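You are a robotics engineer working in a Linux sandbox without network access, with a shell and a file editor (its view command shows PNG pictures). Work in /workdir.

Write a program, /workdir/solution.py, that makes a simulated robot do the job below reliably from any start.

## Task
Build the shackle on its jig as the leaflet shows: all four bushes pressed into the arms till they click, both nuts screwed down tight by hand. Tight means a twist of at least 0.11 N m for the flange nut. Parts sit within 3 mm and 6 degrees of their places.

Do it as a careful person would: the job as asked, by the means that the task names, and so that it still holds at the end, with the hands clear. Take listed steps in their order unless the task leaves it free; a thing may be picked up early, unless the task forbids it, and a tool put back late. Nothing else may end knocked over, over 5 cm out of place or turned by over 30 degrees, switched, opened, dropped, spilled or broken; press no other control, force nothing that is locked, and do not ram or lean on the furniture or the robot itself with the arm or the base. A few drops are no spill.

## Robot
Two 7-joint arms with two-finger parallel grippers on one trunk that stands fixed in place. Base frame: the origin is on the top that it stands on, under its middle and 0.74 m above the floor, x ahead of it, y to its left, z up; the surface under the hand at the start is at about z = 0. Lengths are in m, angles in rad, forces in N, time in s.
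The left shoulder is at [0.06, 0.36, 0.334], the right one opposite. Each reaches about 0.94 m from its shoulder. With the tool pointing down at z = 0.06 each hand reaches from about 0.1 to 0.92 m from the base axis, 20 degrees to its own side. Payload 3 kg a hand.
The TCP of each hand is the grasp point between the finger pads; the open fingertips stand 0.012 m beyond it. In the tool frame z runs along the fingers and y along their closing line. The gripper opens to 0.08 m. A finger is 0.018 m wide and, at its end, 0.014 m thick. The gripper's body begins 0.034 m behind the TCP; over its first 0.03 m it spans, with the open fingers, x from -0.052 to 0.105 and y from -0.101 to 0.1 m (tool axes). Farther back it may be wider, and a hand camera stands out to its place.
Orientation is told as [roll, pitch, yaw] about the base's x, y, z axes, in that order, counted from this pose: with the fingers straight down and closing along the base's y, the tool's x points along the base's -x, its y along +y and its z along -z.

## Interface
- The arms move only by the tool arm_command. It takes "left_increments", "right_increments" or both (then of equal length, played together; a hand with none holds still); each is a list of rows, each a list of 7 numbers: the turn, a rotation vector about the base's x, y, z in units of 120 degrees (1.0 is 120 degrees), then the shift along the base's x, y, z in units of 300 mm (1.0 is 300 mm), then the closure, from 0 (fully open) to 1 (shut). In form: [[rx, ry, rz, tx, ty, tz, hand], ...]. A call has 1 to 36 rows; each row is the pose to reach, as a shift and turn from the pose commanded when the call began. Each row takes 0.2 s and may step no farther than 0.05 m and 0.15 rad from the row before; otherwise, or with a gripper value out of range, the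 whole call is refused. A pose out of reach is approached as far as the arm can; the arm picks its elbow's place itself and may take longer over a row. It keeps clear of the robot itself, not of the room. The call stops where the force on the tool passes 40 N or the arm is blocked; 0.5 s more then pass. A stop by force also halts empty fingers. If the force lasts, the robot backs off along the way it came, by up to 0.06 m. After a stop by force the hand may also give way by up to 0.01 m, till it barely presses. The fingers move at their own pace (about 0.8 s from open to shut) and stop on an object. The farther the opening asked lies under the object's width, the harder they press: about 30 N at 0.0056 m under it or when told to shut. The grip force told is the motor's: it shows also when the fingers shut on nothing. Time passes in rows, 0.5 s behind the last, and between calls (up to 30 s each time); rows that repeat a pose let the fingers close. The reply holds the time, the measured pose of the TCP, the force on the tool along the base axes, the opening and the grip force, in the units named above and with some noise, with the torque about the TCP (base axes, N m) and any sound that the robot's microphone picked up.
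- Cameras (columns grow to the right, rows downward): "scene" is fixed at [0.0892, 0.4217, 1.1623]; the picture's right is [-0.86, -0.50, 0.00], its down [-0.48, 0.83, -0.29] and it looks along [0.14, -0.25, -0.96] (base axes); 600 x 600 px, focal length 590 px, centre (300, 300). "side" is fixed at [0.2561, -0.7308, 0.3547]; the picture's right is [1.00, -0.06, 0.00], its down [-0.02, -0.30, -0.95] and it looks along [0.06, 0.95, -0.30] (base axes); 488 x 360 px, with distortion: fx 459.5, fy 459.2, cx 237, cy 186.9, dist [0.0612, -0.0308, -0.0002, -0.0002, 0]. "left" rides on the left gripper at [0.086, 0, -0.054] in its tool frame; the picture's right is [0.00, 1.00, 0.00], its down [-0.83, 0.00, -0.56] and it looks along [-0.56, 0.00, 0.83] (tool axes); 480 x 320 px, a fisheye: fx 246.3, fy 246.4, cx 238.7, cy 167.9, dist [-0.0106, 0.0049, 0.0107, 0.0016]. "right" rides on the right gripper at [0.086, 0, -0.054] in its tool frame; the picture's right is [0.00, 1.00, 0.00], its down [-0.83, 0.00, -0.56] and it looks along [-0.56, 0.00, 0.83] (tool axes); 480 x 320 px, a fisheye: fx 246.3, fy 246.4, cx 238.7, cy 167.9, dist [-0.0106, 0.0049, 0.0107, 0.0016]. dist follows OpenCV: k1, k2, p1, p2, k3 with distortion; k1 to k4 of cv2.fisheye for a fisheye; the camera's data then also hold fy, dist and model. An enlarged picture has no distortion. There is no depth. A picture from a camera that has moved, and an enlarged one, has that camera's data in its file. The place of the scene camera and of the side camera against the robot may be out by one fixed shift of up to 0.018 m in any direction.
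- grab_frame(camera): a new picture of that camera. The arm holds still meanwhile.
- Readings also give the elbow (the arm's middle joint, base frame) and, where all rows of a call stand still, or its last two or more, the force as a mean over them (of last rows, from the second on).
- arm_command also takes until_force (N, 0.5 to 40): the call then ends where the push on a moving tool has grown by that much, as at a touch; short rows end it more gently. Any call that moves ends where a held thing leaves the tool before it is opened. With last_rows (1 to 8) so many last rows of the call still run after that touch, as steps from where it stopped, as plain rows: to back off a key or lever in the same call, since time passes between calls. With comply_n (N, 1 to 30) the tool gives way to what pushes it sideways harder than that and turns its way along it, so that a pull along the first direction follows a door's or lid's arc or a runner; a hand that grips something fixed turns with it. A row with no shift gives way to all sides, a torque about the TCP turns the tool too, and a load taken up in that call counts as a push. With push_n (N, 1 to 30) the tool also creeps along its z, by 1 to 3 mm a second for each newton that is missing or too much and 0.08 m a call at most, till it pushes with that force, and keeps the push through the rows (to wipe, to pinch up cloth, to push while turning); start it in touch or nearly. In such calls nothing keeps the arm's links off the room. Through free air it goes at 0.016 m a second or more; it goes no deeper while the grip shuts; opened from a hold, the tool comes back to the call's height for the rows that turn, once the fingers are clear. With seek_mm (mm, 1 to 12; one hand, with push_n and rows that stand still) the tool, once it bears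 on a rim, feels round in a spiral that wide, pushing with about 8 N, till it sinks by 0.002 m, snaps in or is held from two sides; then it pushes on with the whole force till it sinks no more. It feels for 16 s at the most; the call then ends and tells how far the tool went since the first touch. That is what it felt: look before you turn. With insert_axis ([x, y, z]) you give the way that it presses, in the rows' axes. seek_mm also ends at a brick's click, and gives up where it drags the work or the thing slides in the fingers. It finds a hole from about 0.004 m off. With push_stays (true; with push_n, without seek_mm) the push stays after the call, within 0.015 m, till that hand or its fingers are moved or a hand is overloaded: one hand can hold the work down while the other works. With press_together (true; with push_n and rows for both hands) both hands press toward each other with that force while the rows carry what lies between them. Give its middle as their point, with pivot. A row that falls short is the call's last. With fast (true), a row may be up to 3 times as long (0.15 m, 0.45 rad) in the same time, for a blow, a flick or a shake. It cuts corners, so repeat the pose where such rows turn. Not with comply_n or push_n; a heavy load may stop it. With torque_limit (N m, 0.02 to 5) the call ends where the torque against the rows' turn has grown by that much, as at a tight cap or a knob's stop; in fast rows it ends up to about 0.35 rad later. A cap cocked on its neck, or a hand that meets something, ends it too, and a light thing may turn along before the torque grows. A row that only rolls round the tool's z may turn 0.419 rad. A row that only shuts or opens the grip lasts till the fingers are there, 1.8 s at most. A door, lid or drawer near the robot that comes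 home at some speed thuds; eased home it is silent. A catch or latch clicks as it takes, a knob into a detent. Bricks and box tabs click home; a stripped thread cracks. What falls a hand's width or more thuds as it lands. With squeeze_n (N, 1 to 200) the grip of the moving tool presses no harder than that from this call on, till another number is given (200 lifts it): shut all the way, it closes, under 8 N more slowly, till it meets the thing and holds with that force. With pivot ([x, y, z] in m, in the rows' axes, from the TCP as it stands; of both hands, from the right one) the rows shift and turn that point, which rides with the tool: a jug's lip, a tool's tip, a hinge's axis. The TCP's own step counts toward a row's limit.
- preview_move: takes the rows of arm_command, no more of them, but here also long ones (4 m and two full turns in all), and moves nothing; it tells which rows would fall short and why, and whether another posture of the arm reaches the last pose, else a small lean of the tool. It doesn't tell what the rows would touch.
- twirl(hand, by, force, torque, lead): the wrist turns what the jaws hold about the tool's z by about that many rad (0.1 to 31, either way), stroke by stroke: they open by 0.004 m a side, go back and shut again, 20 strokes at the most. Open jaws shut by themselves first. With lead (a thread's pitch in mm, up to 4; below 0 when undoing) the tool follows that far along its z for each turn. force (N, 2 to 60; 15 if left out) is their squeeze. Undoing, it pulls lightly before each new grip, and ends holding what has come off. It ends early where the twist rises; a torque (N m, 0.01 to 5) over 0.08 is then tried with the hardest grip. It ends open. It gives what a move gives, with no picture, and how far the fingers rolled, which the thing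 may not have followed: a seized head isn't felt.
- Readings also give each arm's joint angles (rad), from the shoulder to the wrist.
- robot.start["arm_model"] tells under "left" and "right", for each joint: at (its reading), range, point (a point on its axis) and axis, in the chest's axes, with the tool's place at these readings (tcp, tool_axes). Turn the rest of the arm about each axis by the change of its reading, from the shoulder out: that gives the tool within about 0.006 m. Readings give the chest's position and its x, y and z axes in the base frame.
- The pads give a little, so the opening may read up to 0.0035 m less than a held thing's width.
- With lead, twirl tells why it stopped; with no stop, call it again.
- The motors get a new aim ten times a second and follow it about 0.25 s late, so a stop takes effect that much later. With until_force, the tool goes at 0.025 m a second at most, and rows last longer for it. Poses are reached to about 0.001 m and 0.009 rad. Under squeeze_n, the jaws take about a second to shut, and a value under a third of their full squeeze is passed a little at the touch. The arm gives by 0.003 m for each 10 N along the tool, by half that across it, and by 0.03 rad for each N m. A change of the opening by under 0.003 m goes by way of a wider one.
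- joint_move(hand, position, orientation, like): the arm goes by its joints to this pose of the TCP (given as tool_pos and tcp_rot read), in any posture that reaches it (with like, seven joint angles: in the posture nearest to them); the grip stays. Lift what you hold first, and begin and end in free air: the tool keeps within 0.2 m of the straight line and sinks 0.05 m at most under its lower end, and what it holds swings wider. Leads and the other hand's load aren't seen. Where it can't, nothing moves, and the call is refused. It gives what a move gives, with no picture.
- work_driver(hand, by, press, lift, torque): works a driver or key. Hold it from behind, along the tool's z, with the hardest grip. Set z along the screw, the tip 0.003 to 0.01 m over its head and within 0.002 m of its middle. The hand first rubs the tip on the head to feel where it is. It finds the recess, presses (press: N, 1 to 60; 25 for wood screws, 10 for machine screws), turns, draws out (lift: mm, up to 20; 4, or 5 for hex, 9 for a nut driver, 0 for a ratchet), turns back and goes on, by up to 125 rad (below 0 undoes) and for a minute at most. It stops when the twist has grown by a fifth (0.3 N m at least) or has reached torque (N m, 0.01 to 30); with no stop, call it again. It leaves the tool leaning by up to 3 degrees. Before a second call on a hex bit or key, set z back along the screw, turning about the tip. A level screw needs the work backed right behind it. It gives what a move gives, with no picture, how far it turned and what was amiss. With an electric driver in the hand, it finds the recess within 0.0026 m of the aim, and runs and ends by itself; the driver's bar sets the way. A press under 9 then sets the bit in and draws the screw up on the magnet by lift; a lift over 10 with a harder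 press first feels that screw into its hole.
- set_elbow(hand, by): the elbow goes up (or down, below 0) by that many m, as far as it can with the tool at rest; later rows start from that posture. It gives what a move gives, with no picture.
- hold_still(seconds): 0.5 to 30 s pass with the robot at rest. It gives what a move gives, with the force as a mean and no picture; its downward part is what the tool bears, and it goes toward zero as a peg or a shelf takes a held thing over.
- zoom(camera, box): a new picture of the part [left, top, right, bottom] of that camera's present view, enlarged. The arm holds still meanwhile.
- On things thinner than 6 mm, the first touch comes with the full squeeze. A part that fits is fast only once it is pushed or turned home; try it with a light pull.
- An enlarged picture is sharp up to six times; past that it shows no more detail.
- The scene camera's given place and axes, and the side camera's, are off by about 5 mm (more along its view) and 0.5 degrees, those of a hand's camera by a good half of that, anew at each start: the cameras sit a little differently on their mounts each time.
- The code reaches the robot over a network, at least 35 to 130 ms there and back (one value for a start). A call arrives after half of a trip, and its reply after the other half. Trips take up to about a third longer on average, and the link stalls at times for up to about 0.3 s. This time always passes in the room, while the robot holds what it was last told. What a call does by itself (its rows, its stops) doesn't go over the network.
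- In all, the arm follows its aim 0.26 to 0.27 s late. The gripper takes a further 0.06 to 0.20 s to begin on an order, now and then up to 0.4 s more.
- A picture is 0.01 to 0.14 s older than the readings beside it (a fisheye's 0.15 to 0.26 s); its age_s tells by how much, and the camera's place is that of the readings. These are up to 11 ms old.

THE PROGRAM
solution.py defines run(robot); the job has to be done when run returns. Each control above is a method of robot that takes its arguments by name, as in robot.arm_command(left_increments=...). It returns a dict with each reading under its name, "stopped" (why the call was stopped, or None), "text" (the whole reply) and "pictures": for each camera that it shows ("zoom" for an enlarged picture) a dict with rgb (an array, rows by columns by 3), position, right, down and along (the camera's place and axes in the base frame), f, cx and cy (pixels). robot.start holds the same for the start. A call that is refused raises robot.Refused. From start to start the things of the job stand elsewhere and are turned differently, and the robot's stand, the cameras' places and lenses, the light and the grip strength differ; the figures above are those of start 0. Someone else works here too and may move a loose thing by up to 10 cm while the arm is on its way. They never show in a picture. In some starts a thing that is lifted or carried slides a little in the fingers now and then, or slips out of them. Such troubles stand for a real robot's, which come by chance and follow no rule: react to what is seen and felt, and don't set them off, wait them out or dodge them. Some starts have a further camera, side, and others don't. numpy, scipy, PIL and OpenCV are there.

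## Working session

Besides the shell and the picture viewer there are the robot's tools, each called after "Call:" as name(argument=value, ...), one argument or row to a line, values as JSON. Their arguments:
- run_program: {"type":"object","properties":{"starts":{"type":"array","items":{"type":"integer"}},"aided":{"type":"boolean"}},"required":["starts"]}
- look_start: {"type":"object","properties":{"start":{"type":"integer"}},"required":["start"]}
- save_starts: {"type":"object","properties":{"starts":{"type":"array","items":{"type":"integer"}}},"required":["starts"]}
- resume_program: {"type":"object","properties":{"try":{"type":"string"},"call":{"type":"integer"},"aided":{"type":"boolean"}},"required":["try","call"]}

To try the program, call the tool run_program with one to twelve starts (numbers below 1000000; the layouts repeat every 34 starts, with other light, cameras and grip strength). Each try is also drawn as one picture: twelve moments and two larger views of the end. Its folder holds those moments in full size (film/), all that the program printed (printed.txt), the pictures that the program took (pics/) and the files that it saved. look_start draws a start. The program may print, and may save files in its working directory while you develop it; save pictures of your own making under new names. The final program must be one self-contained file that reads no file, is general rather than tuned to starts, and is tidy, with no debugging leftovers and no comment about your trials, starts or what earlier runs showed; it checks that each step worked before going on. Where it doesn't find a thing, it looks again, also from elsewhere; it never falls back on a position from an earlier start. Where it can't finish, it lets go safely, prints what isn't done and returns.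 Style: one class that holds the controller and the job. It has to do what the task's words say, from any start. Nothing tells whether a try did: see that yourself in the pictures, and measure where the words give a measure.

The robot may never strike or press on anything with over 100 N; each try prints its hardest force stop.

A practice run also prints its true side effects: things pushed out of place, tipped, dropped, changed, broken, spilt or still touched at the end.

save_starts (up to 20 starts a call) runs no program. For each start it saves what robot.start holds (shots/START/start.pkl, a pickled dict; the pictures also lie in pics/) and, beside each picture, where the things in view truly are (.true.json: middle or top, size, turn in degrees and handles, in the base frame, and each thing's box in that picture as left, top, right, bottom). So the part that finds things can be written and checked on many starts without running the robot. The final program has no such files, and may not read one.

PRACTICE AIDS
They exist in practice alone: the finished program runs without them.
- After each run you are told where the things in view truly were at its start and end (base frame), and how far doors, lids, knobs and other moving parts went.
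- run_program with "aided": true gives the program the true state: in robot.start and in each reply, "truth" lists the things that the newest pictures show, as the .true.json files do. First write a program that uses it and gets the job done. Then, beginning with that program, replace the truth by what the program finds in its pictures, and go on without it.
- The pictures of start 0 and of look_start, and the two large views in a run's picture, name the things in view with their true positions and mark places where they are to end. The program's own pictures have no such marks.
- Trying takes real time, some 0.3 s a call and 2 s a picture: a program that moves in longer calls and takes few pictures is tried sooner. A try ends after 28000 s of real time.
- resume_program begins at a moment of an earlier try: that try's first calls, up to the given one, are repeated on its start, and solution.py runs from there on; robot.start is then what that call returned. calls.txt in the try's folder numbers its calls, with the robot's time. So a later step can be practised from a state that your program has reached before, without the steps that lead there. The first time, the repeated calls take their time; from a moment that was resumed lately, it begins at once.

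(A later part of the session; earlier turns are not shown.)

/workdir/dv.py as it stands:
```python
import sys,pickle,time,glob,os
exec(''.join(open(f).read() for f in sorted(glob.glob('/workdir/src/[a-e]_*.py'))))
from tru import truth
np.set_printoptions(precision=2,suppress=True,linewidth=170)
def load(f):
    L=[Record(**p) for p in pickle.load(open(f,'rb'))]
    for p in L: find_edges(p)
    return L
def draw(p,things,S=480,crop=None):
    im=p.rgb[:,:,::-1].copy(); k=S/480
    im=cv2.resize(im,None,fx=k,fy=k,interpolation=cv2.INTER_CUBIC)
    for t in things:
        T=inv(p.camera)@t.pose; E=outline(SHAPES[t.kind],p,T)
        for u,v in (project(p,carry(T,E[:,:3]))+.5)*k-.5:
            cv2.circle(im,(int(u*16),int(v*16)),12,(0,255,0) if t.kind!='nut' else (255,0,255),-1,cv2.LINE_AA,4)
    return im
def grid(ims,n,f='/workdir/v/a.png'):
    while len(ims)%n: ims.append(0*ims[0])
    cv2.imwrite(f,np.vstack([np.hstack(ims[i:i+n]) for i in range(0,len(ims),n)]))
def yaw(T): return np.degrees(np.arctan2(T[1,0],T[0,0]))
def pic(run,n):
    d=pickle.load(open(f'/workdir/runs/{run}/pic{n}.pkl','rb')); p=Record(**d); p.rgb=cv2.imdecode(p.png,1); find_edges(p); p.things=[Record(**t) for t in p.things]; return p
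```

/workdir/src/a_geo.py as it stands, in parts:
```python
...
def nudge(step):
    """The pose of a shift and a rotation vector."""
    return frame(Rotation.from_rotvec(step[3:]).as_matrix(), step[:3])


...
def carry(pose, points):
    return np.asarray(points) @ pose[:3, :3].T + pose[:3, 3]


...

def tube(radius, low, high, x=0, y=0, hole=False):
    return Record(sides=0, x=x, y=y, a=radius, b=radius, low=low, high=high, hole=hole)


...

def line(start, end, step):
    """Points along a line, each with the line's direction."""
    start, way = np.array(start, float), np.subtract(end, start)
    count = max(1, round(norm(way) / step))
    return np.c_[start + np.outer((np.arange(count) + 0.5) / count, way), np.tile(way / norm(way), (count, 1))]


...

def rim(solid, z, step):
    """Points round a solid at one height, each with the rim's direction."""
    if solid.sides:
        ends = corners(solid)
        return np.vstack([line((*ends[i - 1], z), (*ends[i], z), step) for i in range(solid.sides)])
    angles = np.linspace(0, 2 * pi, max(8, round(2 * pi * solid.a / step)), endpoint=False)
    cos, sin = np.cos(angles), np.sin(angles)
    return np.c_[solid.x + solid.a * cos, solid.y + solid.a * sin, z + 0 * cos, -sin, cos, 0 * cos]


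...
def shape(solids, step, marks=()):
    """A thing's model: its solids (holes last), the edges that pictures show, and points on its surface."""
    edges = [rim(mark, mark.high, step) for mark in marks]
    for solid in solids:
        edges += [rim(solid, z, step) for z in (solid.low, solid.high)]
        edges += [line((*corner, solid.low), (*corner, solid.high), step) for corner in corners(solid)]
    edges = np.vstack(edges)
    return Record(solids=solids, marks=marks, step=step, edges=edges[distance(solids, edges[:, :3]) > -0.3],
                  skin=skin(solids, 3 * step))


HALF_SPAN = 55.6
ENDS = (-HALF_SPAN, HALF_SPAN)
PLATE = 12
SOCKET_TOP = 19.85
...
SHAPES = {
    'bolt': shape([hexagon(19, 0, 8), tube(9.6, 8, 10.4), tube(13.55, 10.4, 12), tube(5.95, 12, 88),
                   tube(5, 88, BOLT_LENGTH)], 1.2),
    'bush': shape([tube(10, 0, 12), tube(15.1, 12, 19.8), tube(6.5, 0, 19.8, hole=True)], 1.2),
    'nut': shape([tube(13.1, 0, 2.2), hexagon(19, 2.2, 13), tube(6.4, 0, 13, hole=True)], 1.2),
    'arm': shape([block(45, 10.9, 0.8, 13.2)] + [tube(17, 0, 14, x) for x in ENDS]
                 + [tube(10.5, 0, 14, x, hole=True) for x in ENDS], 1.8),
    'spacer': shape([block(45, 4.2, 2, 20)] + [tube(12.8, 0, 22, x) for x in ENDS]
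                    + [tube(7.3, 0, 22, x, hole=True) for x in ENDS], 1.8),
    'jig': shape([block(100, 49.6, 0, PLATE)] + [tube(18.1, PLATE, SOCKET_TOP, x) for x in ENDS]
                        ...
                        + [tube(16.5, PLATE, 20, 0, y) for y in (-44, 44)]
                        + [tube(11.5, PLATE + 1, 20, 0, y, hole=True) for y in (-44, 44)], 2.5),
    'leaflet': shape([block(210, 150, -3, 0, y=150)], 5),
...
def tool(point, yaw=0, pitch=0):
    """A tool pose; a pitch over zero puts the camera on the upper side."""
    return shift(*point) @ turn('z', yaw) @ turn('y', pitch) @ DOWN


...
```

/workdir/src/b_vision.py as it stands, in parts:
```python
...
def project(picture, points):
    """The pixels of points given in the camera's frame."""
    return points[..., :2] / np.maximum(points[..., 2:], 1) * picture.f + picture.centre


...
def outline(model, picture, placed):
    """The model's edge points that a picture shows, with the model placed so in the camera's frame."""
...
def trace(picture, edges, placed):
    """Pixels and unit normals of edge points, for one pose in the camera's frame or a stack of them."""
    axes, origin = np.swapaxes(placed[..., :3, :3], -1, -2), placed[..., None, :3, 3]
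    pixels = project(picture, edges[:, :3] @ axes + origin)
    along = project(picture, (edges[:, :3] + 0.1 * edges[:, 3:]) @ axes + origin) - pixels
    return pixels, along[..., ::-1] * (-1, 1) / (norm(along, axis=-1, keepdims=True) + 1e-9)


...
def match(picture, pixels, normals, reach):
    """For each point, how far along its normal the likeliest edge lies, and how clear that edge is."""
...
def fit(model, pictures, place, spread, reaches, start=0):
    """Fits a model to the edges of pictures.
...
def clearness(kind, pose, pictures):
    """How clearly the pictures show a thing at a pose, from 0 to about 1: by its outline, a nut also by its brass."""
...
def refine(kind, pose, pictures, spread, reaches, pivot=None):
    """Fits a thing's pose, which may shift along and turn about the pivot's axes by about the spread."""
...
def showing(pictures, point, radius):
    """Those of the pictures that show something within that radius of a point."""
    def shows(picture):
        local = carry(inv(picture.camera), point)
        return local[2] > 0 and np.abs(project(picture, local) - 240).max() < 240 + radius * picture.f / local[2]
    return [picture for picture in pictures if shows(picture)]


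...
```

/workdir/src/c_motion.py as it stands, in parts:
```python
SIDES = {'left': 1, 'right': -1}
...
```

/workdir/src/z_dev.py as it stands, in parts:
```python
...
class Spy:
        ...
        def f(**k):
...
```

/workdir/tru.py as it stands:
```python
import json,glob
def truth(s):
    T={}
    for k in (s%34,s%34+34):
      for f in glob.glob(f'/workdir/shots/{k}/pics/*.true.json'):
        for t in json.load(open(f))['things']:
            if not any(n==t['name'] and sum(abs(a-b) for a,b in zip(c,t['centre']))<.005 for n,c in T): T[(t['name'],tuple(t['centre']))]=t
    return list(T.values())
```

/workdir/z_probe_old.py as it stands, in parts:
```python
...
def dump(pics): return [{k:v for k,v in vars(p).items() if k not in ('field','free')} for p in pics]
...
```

View /workdir/v/a.png

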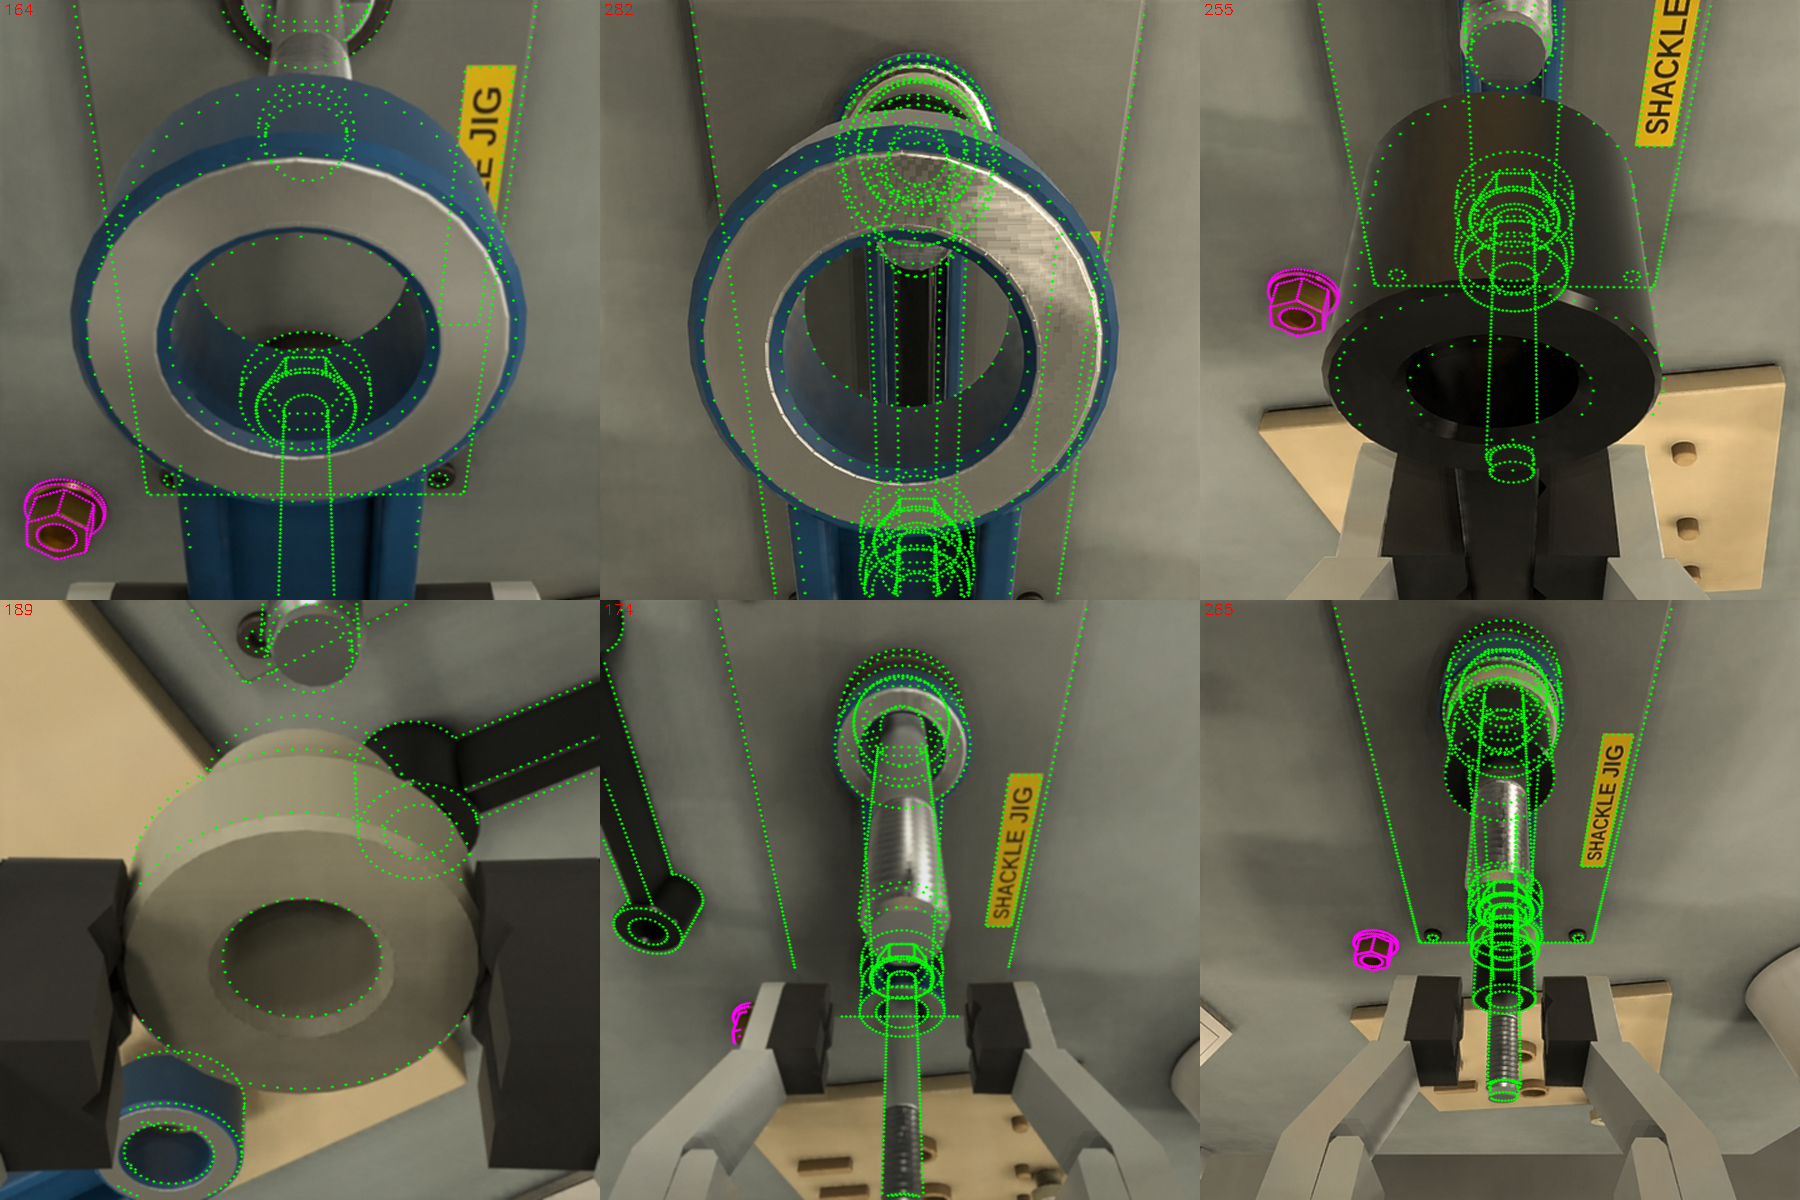

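```bash
cd /workdir && python - <<'EOF'
s=open('src/a_geo.py').read()
a=s.index("def tube("); b=s.index("def line(")
s=s[:a]+'''def tube(radius, low, high, x=0, y=0, bevels=(0, 0), hole=False):
    return Record(sides=0, x=x, y=y, a=radius, b=radius, low=low, high=high, bevels=bevels, hole=hole)


def bore(radius, low, high, x=0, y=0, bevel=0):
    return tube(radius, low, high, x, y, (-bevel, -bevel), True)


def hexagon(flats, low, high, x=0, hole=False):
    return Record(sides=6, x=x, y=0, a=flats / 2, b=flats / 2, low=low, high=high, bevels=(0, 0), hole=hole)


def block(half_x, half_y, low, high, x=0, y=0):
    return Record(sides=4, x=x, y=y, a=half_x, b=half_y, low=low, high=high, bevels=(0, 0), hole=False)


def distance(solids, points):
    """About how far each point lies outside the solids; below zero inside them."""
    x, y, z = points[..., 0], points[..., 1], points[..., 2]
    result = np.full(x.shape, 1e3, x.dtype)
    for solid in solids:
        u, v, beyond = np.abs(x - solid.x), np.abs(y - solid.y), (solid.low - z, z - solid.high)
        if solid.sides == 4:
            across = np.maximum(u - solid.a, v - solid.b)
        elif solid.sides == 6:
            across = np.maximum(u, 0.5 * u + 0.866 * v) - solid.a
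        else:
            across = np.sqrt(u * u + v * v) - solid.a
        for bevel, end in zip(solid.bevels, beyond):
            if bevel:
                across += bevel * np.clip(1 + end / abs(bevel), 0, 1)
        if solid.hole:
            result = np.maximum(result, -np.maximum(across, np.maximum(*beyond) - 1))
        else:
            result = np.minimum(result, np.maximum(across, np.maximum(*beyond)))
    return result


'''+s[b:]
s=s.replace('''def rim(solid, z, step):
    """Points round a solid at one height, each with the rim's direction."""''','''def rim(solid, z, step, inset=0):
    """Points round a solid at one height, each with the rim's direction."""''')
s=s.replace("""    cos, sin = np.cos(angles), np.sin(angles)
    return np.c_[solid.x + solid.a * cos, solid.y + solid.a * sin, z + 0 * cos, -sin, cos, 0 * cos]""","""    cos, sin, radius = np.cos(angles), np.sin(angles), solid.a - inset
    return np.c_[solid.x + radius * cos, solid.y + radius * sin, z + 0 * cos, -sin, cos, 0 * cos]""")
s=s.replace("""        edges += [rim(solid, z, step) for z in (solid.low, solid.high)]
""","""        for z, inward, bevel in zip((solid.low, solid.high), (1, -1), solid.bevels):
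            edges += [rim(solid, z, step, bevel)] + [rim(solid, z + inward * abs(bevel), step)] * bool(bevel)
""")
s=s.replace("tube(11.5, PLATE + 1, 20, 0, y, hole=True)","bore(11.5, PLATE + 1, 20, 0, y)")
s=s.replace("tube(6.5, 0, 19.8, hole=True)","bore(6.5, 0, 19.8)").replace("tube(6.4, 0, 13, hole=True)","bore(6.4, 0, 13)").replace("tube(10.5, 0, 14, x, hole=True)","bore(10.5, 0, 14, x)").replace("tube(7.3, 0, 22, x, hole=True)","bore(7.3, 0, 22, x)")
open('src/a_geo.py','w').write(s)
EOF
cat > g6.py <<'EOF'
from dv import *
def mk(k,v):
    if k=='arm': return shape([block(45,v[4],.8,13.2)]+[tube(v[0],0,14,x,bevels=(v[1],v[1])) for x in ENDS]+[bore(v[2],0,14,x,bevel=v[3]) for x in ENDS],1.8)
    if k=='spacer': return shape([block(45,v[4],2,20)]+[tube(v[0],0,22,x,bevels=(v[1],v[1])) for x in ENDS]+[bore(v[2],0,22,x,bevel=v[3]) for x in ENDS],1.8)
    if k=='bush': return shape([tube(v[4],0,12,bevels=(1.1,0)),tube(v[0],12,20,bevels=(0,v[1])),bore(v[2],0,20,bevel=v[3])],1.2)
R='027_start8'
sets={'arm':([(R,164),(R,282),(R,155),(R,275)],[17.2,.9,10.2,.9,11]),'spacer':([(R,255),(R,247),('020_start8',104)],[12.7,.7,6.5,1,4.2]),'bush':([(R,189),(R,221),(R,182),(R,214),('020_start8',101)],[15.15,.75,6.4,1.1,9.9])}
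def resid(k,T,p):
    E=outline(SHAPES[k],p,inv(p.camera)@T); px,n=trace(p,E,inv(p.camera)@T); s=p.f/norm(carry(inv(p.camera)@T,E[:,:3]),axis=1); o,c=match(p,px,n,.45*np.median(s))
    return (c*np.exp(-(o/s/.15)**2)).mean()
ims=[]
for k,(L,v) in sets.items():
    P=[pic(*a) for a in L]; T=[min((t.pose for t in p.things if t.kind==k),key=lambda T:norm(project(p,carry(inv(p.camera)@T,(0,0,7)))-240)+norm(T[:3,3]-p.tool[:3,3])*3) for p in P]
    v=np.array(v,float)
    for it in range(3):
        SHAPES[k]=mk(k,v); T=[refine(k,t,[p],(1,1,.15,.002,.002,.01),(1,.7,.5,.4,.3,.3)).pose for t,p in zip(T,P)]
        for i in range(5):
            sc=[]
            for d in (-.3,-.15,-.07,0,.07,.15,.3):
                w=v.copy(); w[i]+=d; SHAPES[k]=mk(k,w); sc.append((np.mean([resid(k,t,p) for t,p in zip(T,P)]),d))
            v[i]+=max(sc)[1]
        print(k,v,max(sc)[0].round(3))
    SHAPES[k]=mk(k,v); print([round(clearness(k,t,[p]),2) for t,p in zip(T,P)])
    ims+=[draw(p,[Record(kind=k,pose=t)],600) for t,p in list(zip(T,P))[:2]]
grid(ims,3)
EOF
python g6.py
```

```text
arm [17.5   0.75 10.2   0.9  11.15] 0.256
arm [17.5   0.75 10.35  0.97 11.45] 0.346
arm [17.5   0.75 10.35  0.97 11.38] 0.37
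[np.float64(0.33), np.float64(0.35), np.float64(0.42), np.float64(0.4)]
spacer [12.7   0.7   6.35  0.93  4.13] 0.245
spacer [12.7   0.63  6.28  0.93  4.06] 0.259
spacer [12.7   0.63  6.35  0.93  3.99] 0.266
[np.float64(0.16), np.float64(0.4), np.float64(0.26)]
bush [15.15  0.82  6.47  1.03  9.97] 0.554
bush [15.15  0.82  6.54  1.03 10.04] 0.584
bush [15.15  0.82  6.54  1.03 10.04] 0.598
[np.float64(0.45), np.float64(0.42), np.float64(0.54), np.float64(0.55), np.float64(0.51)]
```

View /workdir/v/a.png

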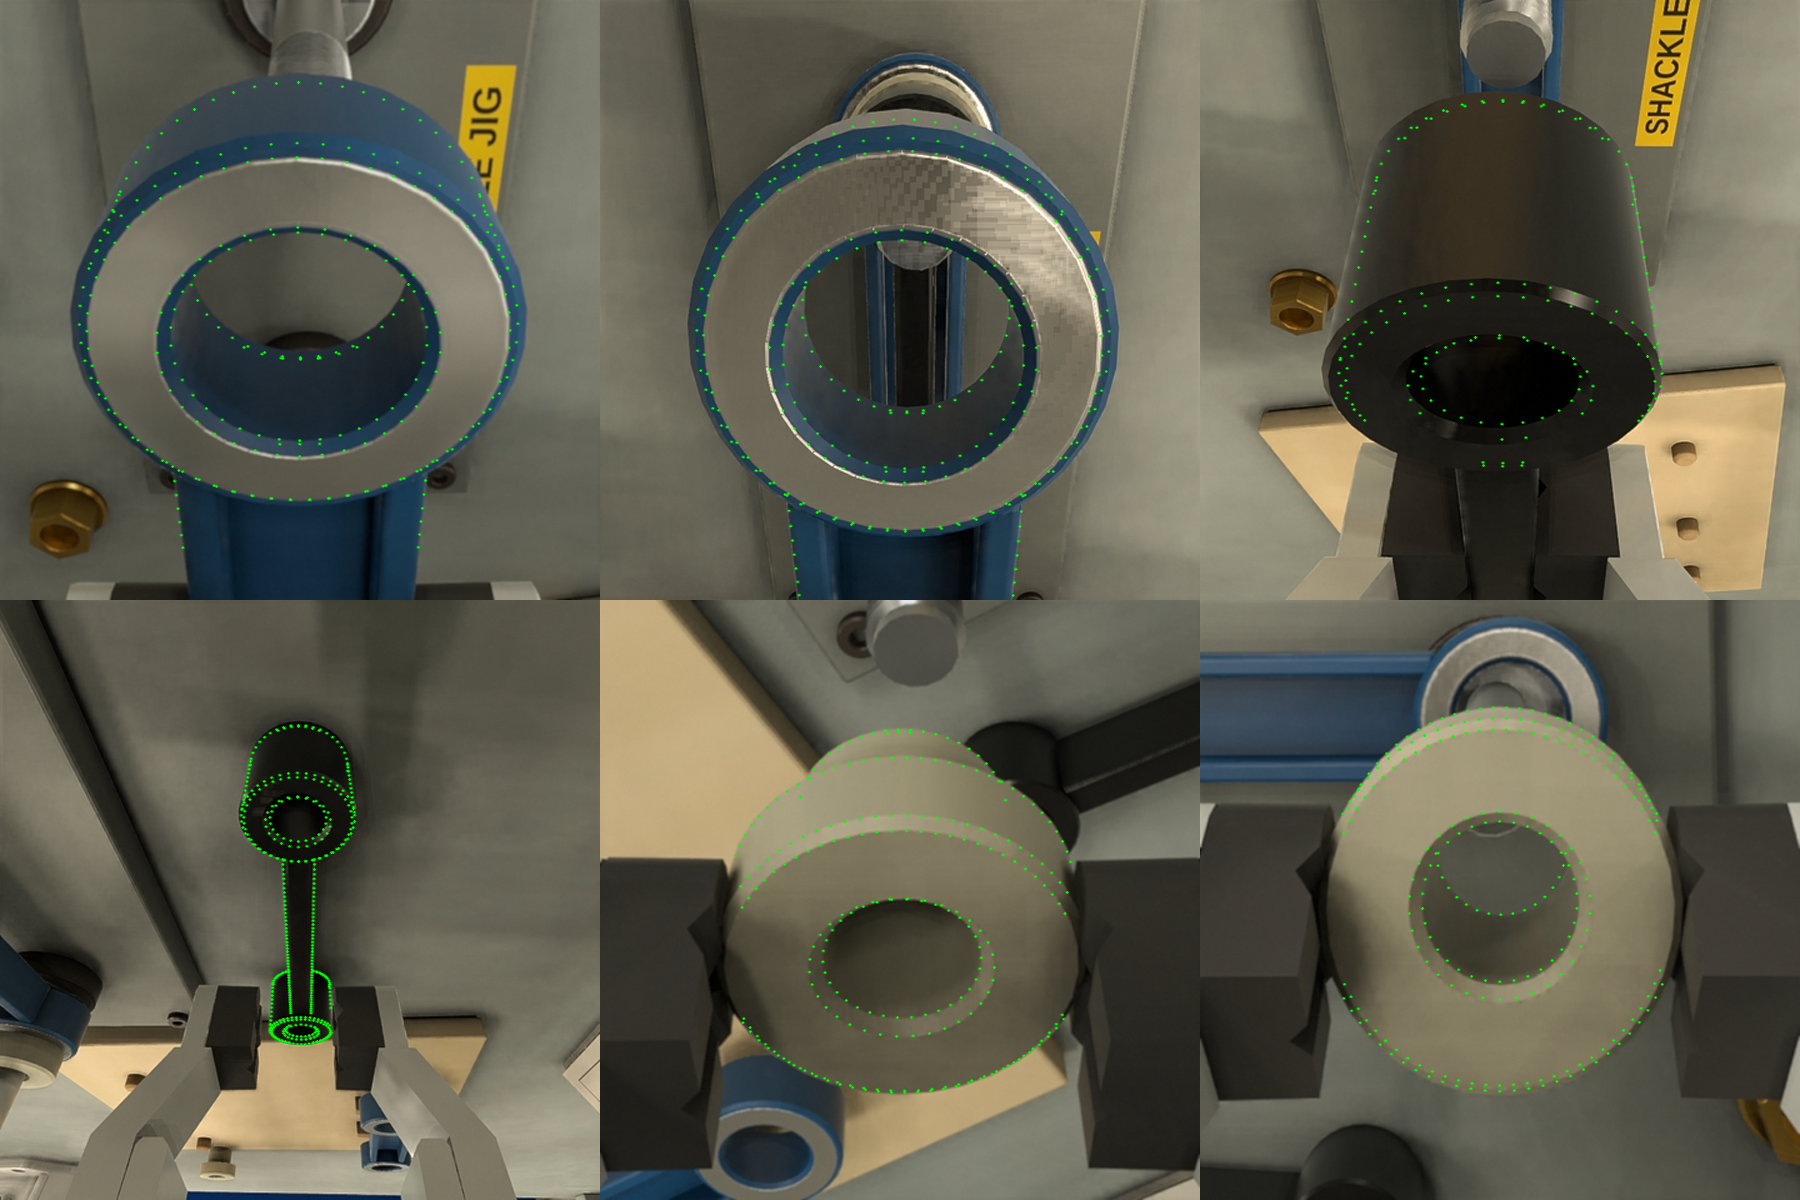

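```bash
cd /workdir && ls runs/012_start8 | tr '\n' ' '; cat > g7.py <<'EOF'
from dv import *
S=pickle.load(open('runs/012_start8/state90.pkl','rb')); J=S['jig']; M=S['mount']
P=[pic('012_start8',int(f.split('pic')[1][:-4])) for f in glob.glob('runs/012_start8/pic*.pkl')]
P+=[pic('021_start8',101),pic('019_start8',104),pic('023_start8',109),pic('027_start8',174),pic('024_start8',118),pic('024_start8',144)]
P=[p for p in P if p.tool is not None]
for p in P: p.camera=p.tool@M[p.hand]
P=showing(P,J[:3,3],60); print(len(P),sorted(round(norm(p.camera[:3,3]-J[:3,3])) for p in P))
def jig(hs,sx,sy): return shape([block(100,50,0,PLATE,) ]*0+[tube(18.1*hs/55.6, PLATE, SOCKET_TOP, x) for x in (-hs,hs)]+[hexagon(20.35, PLATE + 1, SOCKET_TOP, x, hole=True) for x in (-hs,hs)],1.5,[tube(2.66, PLATE, 14.7, x, y) for x, y in product((-sx, sx), (-sy, sy))]+[block(35.2*hs/55.6,5.48,PLATE,12.1,0,41.33*hs/55.6)])
for free_f in (1e-6,.02):
  model=jig(55.6,90.95,40.45)
  spread=np.r_[3,3,.3,1e-5,1e-5,.01,(3,3,5,.005,.005,.005)*2,.03,free_f,free_f]
  def place(v):
    m={h:M[h]@nudge(r) for h,r in zip(SIDES,v[6:18].reshape(2,6))}
    T=J@nudge(v[:6])@np.diag([1+v[18],1+v[18],1,1])
    return [np.diag([1+v[19+(p.hand=='right')]]*2+[1,1])@inv(p.tool@m[p.hand])@T for p in P]
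  v=fit(model,P,place,spread,(1.5,1,1,.7,.7,.5,.5,.4,.4,.3,.3,.3)); print(v[:6],v[6:9],v[12:15],'scale %.4f f %.4f %.4f'%tuple(v[18:]))
EOF
python g7.py;  python -c "
from tru import *
print({t['name']:t['size'] for t in truth(8)})"
```

```text
calls.txt film film.png log.txt pic10.pkl pic102.pkl pic117.pkl pic14.pkl pic15.pkl pic16.pkl pic17.pkl pic20.pkl pic21.pkl pic22.pkl pic23.pkl pic27.pkl pic28.pkl pic29.pkl pic30.pkl pic34.pkl pic35.pkl pic36.pkl pic37.pkl pic41.pkl pic42.pkl pic43.pkl pic44.pkl pic52.pkl pic53.pkl pic56.pkl pic57.pkl pic61.pkl pic62.pkl pic66.pkl pic67.pkl pic7.pkl pic74.pkl pic75.pkl pic8.pkl pic80.pkl pic81.pkl pic84.pkl pic85.pkl pic89.pkl pic9.pkl pic90.pkl pic95.pkl pics printed.txt solution.py state110.pkl state90.pkl texts.txt 33 [171, 204, 208, 209, 210, 218, 218, 227, 231, 233, 233, 237, 237, 238, 238, 287, 287, 297, 297, 298, 313, 313, 320, 320, 334, 492, 492, 493, 493, 567, 567, 571, 571]
[-0.21  0.28 -0.15 -0.    0.   -0.  ] [0.07 0.6  1.46] [0.77 0.14 1.67] scale -0.0092 f 0.0000 -0.0000
[-0.2   0.28 -0.12 -0.    0.   -0.  ] [0.12 0.6  1.19] [0.86 0.15 2.  ] scale -0.0093 f 0.0010 -0.0015
{'shackle arm': [0.146, 0.034, 0.014], 'shackle bolt': [0.027, 0.027, 0.092], 'twin spacer': [0.136, 0.025, 0.022], 'flanged bush': [0.03, 0.029, 0.02], 'flange nut': [0.026, 0.025, 0.013], 'leaflet': [0.42, 0.193, 0.265], 'bolt kit board': [0.23, 0.23, 0.02], 'spacer kit board': [0.23, 0.23, 0.02]}
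```

```bash
cd /workdir && sed -i 's/^HALF_SPAN = 55.6/HALF_SPAN = 55/' src/a_geo.py && cat > g8.py <<'EOF'
from dv import *
S=pickle.load(open('runs/012_start8/state90.pkl','rb')); J=S['jig']; M=S['mount']
P=[pic('012_start8',int(f.split('pic')[1][:-4])) for f in glob.glob('runs/012_start8/pic*.pkl')]
P+=[pic('021_start8',101),pic('019_start8',104),pic('023_start8',109),pic('027_start8',174),pic('024_start8',118),pic('024_start8',144)]
for p in P: p.camera=p.tool@M[p.hand]
P=showing(P,J[:3,3],60)
def jig(v): return shape([block(v[0],v[1],0,PLATE)]+[tube(v[2], PLATE, v[3], x) for x in ENDS]+[hexagon(v[4], v[5], v[3], x, hole=True) for x in ENDS],2.2,[tube(v[6], PLATE, v[7], x, y) for x, y in product((-90, 90), (-40, 40))]+[block(v[8],v[9],PLATE,12.1,0,v[10])])
w=np.array((99.2,49.2,17.95,19.9,20.2,12.5,2.65,14.7,34.9,5.45,41.))
spread=np.r_[3,3,.2,1e-5,1e-5,.01,(3,3,5,.005,.005,.005)*2]
ms=lambda v:{h:M[h]@nudge(r) for h,r in zip(SIDES,v[6:18].reshape(2,6))}
def place(v): return [inv(p.tool@ms(v)[p.hand])@J@nudge(v[:6]) for p in P]
def resid(model,T,p):
    E=outline(model,p,T)
    if len(E)<6: return 0,0
    px,n=trace(p,E,T); s=p.f/norm(carry(T,E[:,:3]),axis=1); o,c=match(p,px,n,max(1.6,.8*np.median(s))); return (c*np.exp(-(o/s/.3)**2)).sum(),len(E)
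for it in range(2):
    v=fit(jig(w),P,place,spread,(1.5,1,1,.7,.7,.5,.5,.4,.4)); print(v[:6],v[6:9],v[12:15])
    Q=[(T,p) for T,p in zip(place(v),P) if norm(T[:3,3])<300]
    for i in range(len(w)):
        sc=[]
        for d in (-.4,-.2,0,.2,.4):
            u=w.copy(); u[i]+=d; m=jig(u); a=np.sum([resid(m,T,p) for T,p in Q],0); sc.append((a[0]/a[1],d))
        w[i]+=max(sc)[1]
    print(w,max(sc)[0])
pickle.dump((ms(v),J@nudge(v[:6])),open('mount8.pkl','wb'))
EOF
python g8.py; python - <<'EOF'
s=open('/workdir/g6.py').read()
s=s.replace("    P=[pic(*a) for a in L]; ","    P=[pic(*a) for a in L]\n    for p in P: p.camera=p.tool@pickle.load(open('mount8.pkl','rb'))[0][p.hand]\n    ").replace("[17.2,.9,10.2,.9,11]","[17.8,1.3,10.2,.9,11]").replace("[12.7,.7,6.5,1,4.2]","[12.9,.8,6.5,1,4]").replace("[15.15,.75,6.4,1.1,9.9]","[15,.8,6.5,1,10]").replace("(1,.7,.5,.4,.3,.3)","(1.5,1,.7,.5,.4,.3,.3)")
open('/workdir/g6.py','w').write(s)
EOF
python g6.py
```

```text
[-0.2   0.31 -0.07  0.   -0.   -0.  ] [0.08 0.53 0.66] [0.69 0.03 1.6 ]
[99.2  49.   17.95 19.9  20.   12.3   2.25 14.7  34.9   5.45 41.  ] 0.42275118765293446
[-0.19  0.27 -0.05  0.   -0.   -0.  ] [0.5  0.76 2.07] [0.74 0.11 1.57]
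[99.2  48.8  17.95 19.9  20.   12.3   2.25 14.5  34.9   5.45 41.  ] 0.43756337018986674
arm [17.8   1.37 10.13  0.97 11.07] 0.404
arm [17.8   1.37 10.13  0.97 11.07] 0.435
arm [17.8   1.37 10.13  0.97 11.07] 0.437
[np.float64(0.39), np.float64(0.38), np.float64(0.48), np.float64(0.37)]
spacer [12.9   0.65  6.57  1.3   4.07] 0.297
spacer [12.9   0.65  6.57  1.23  4.07] 0.323
spacer [12.9   0.58  6.42  1.16  4.07] 0.408
[np.float64(0.3), np.float64(0.42), np.float64(0.3)]
bush [14.93  0.8   6.43  1.    9.85] 0.636
bush [14.93  0.8   6.43  1.    9.78] 0.677
bush [14.93  0.8   6.43  1.    9.78] 0.682
[np.float64(0.47), np.float64(0.47), np.float64(0.54), np.float64(0.55), np.float64(0.53)]
```

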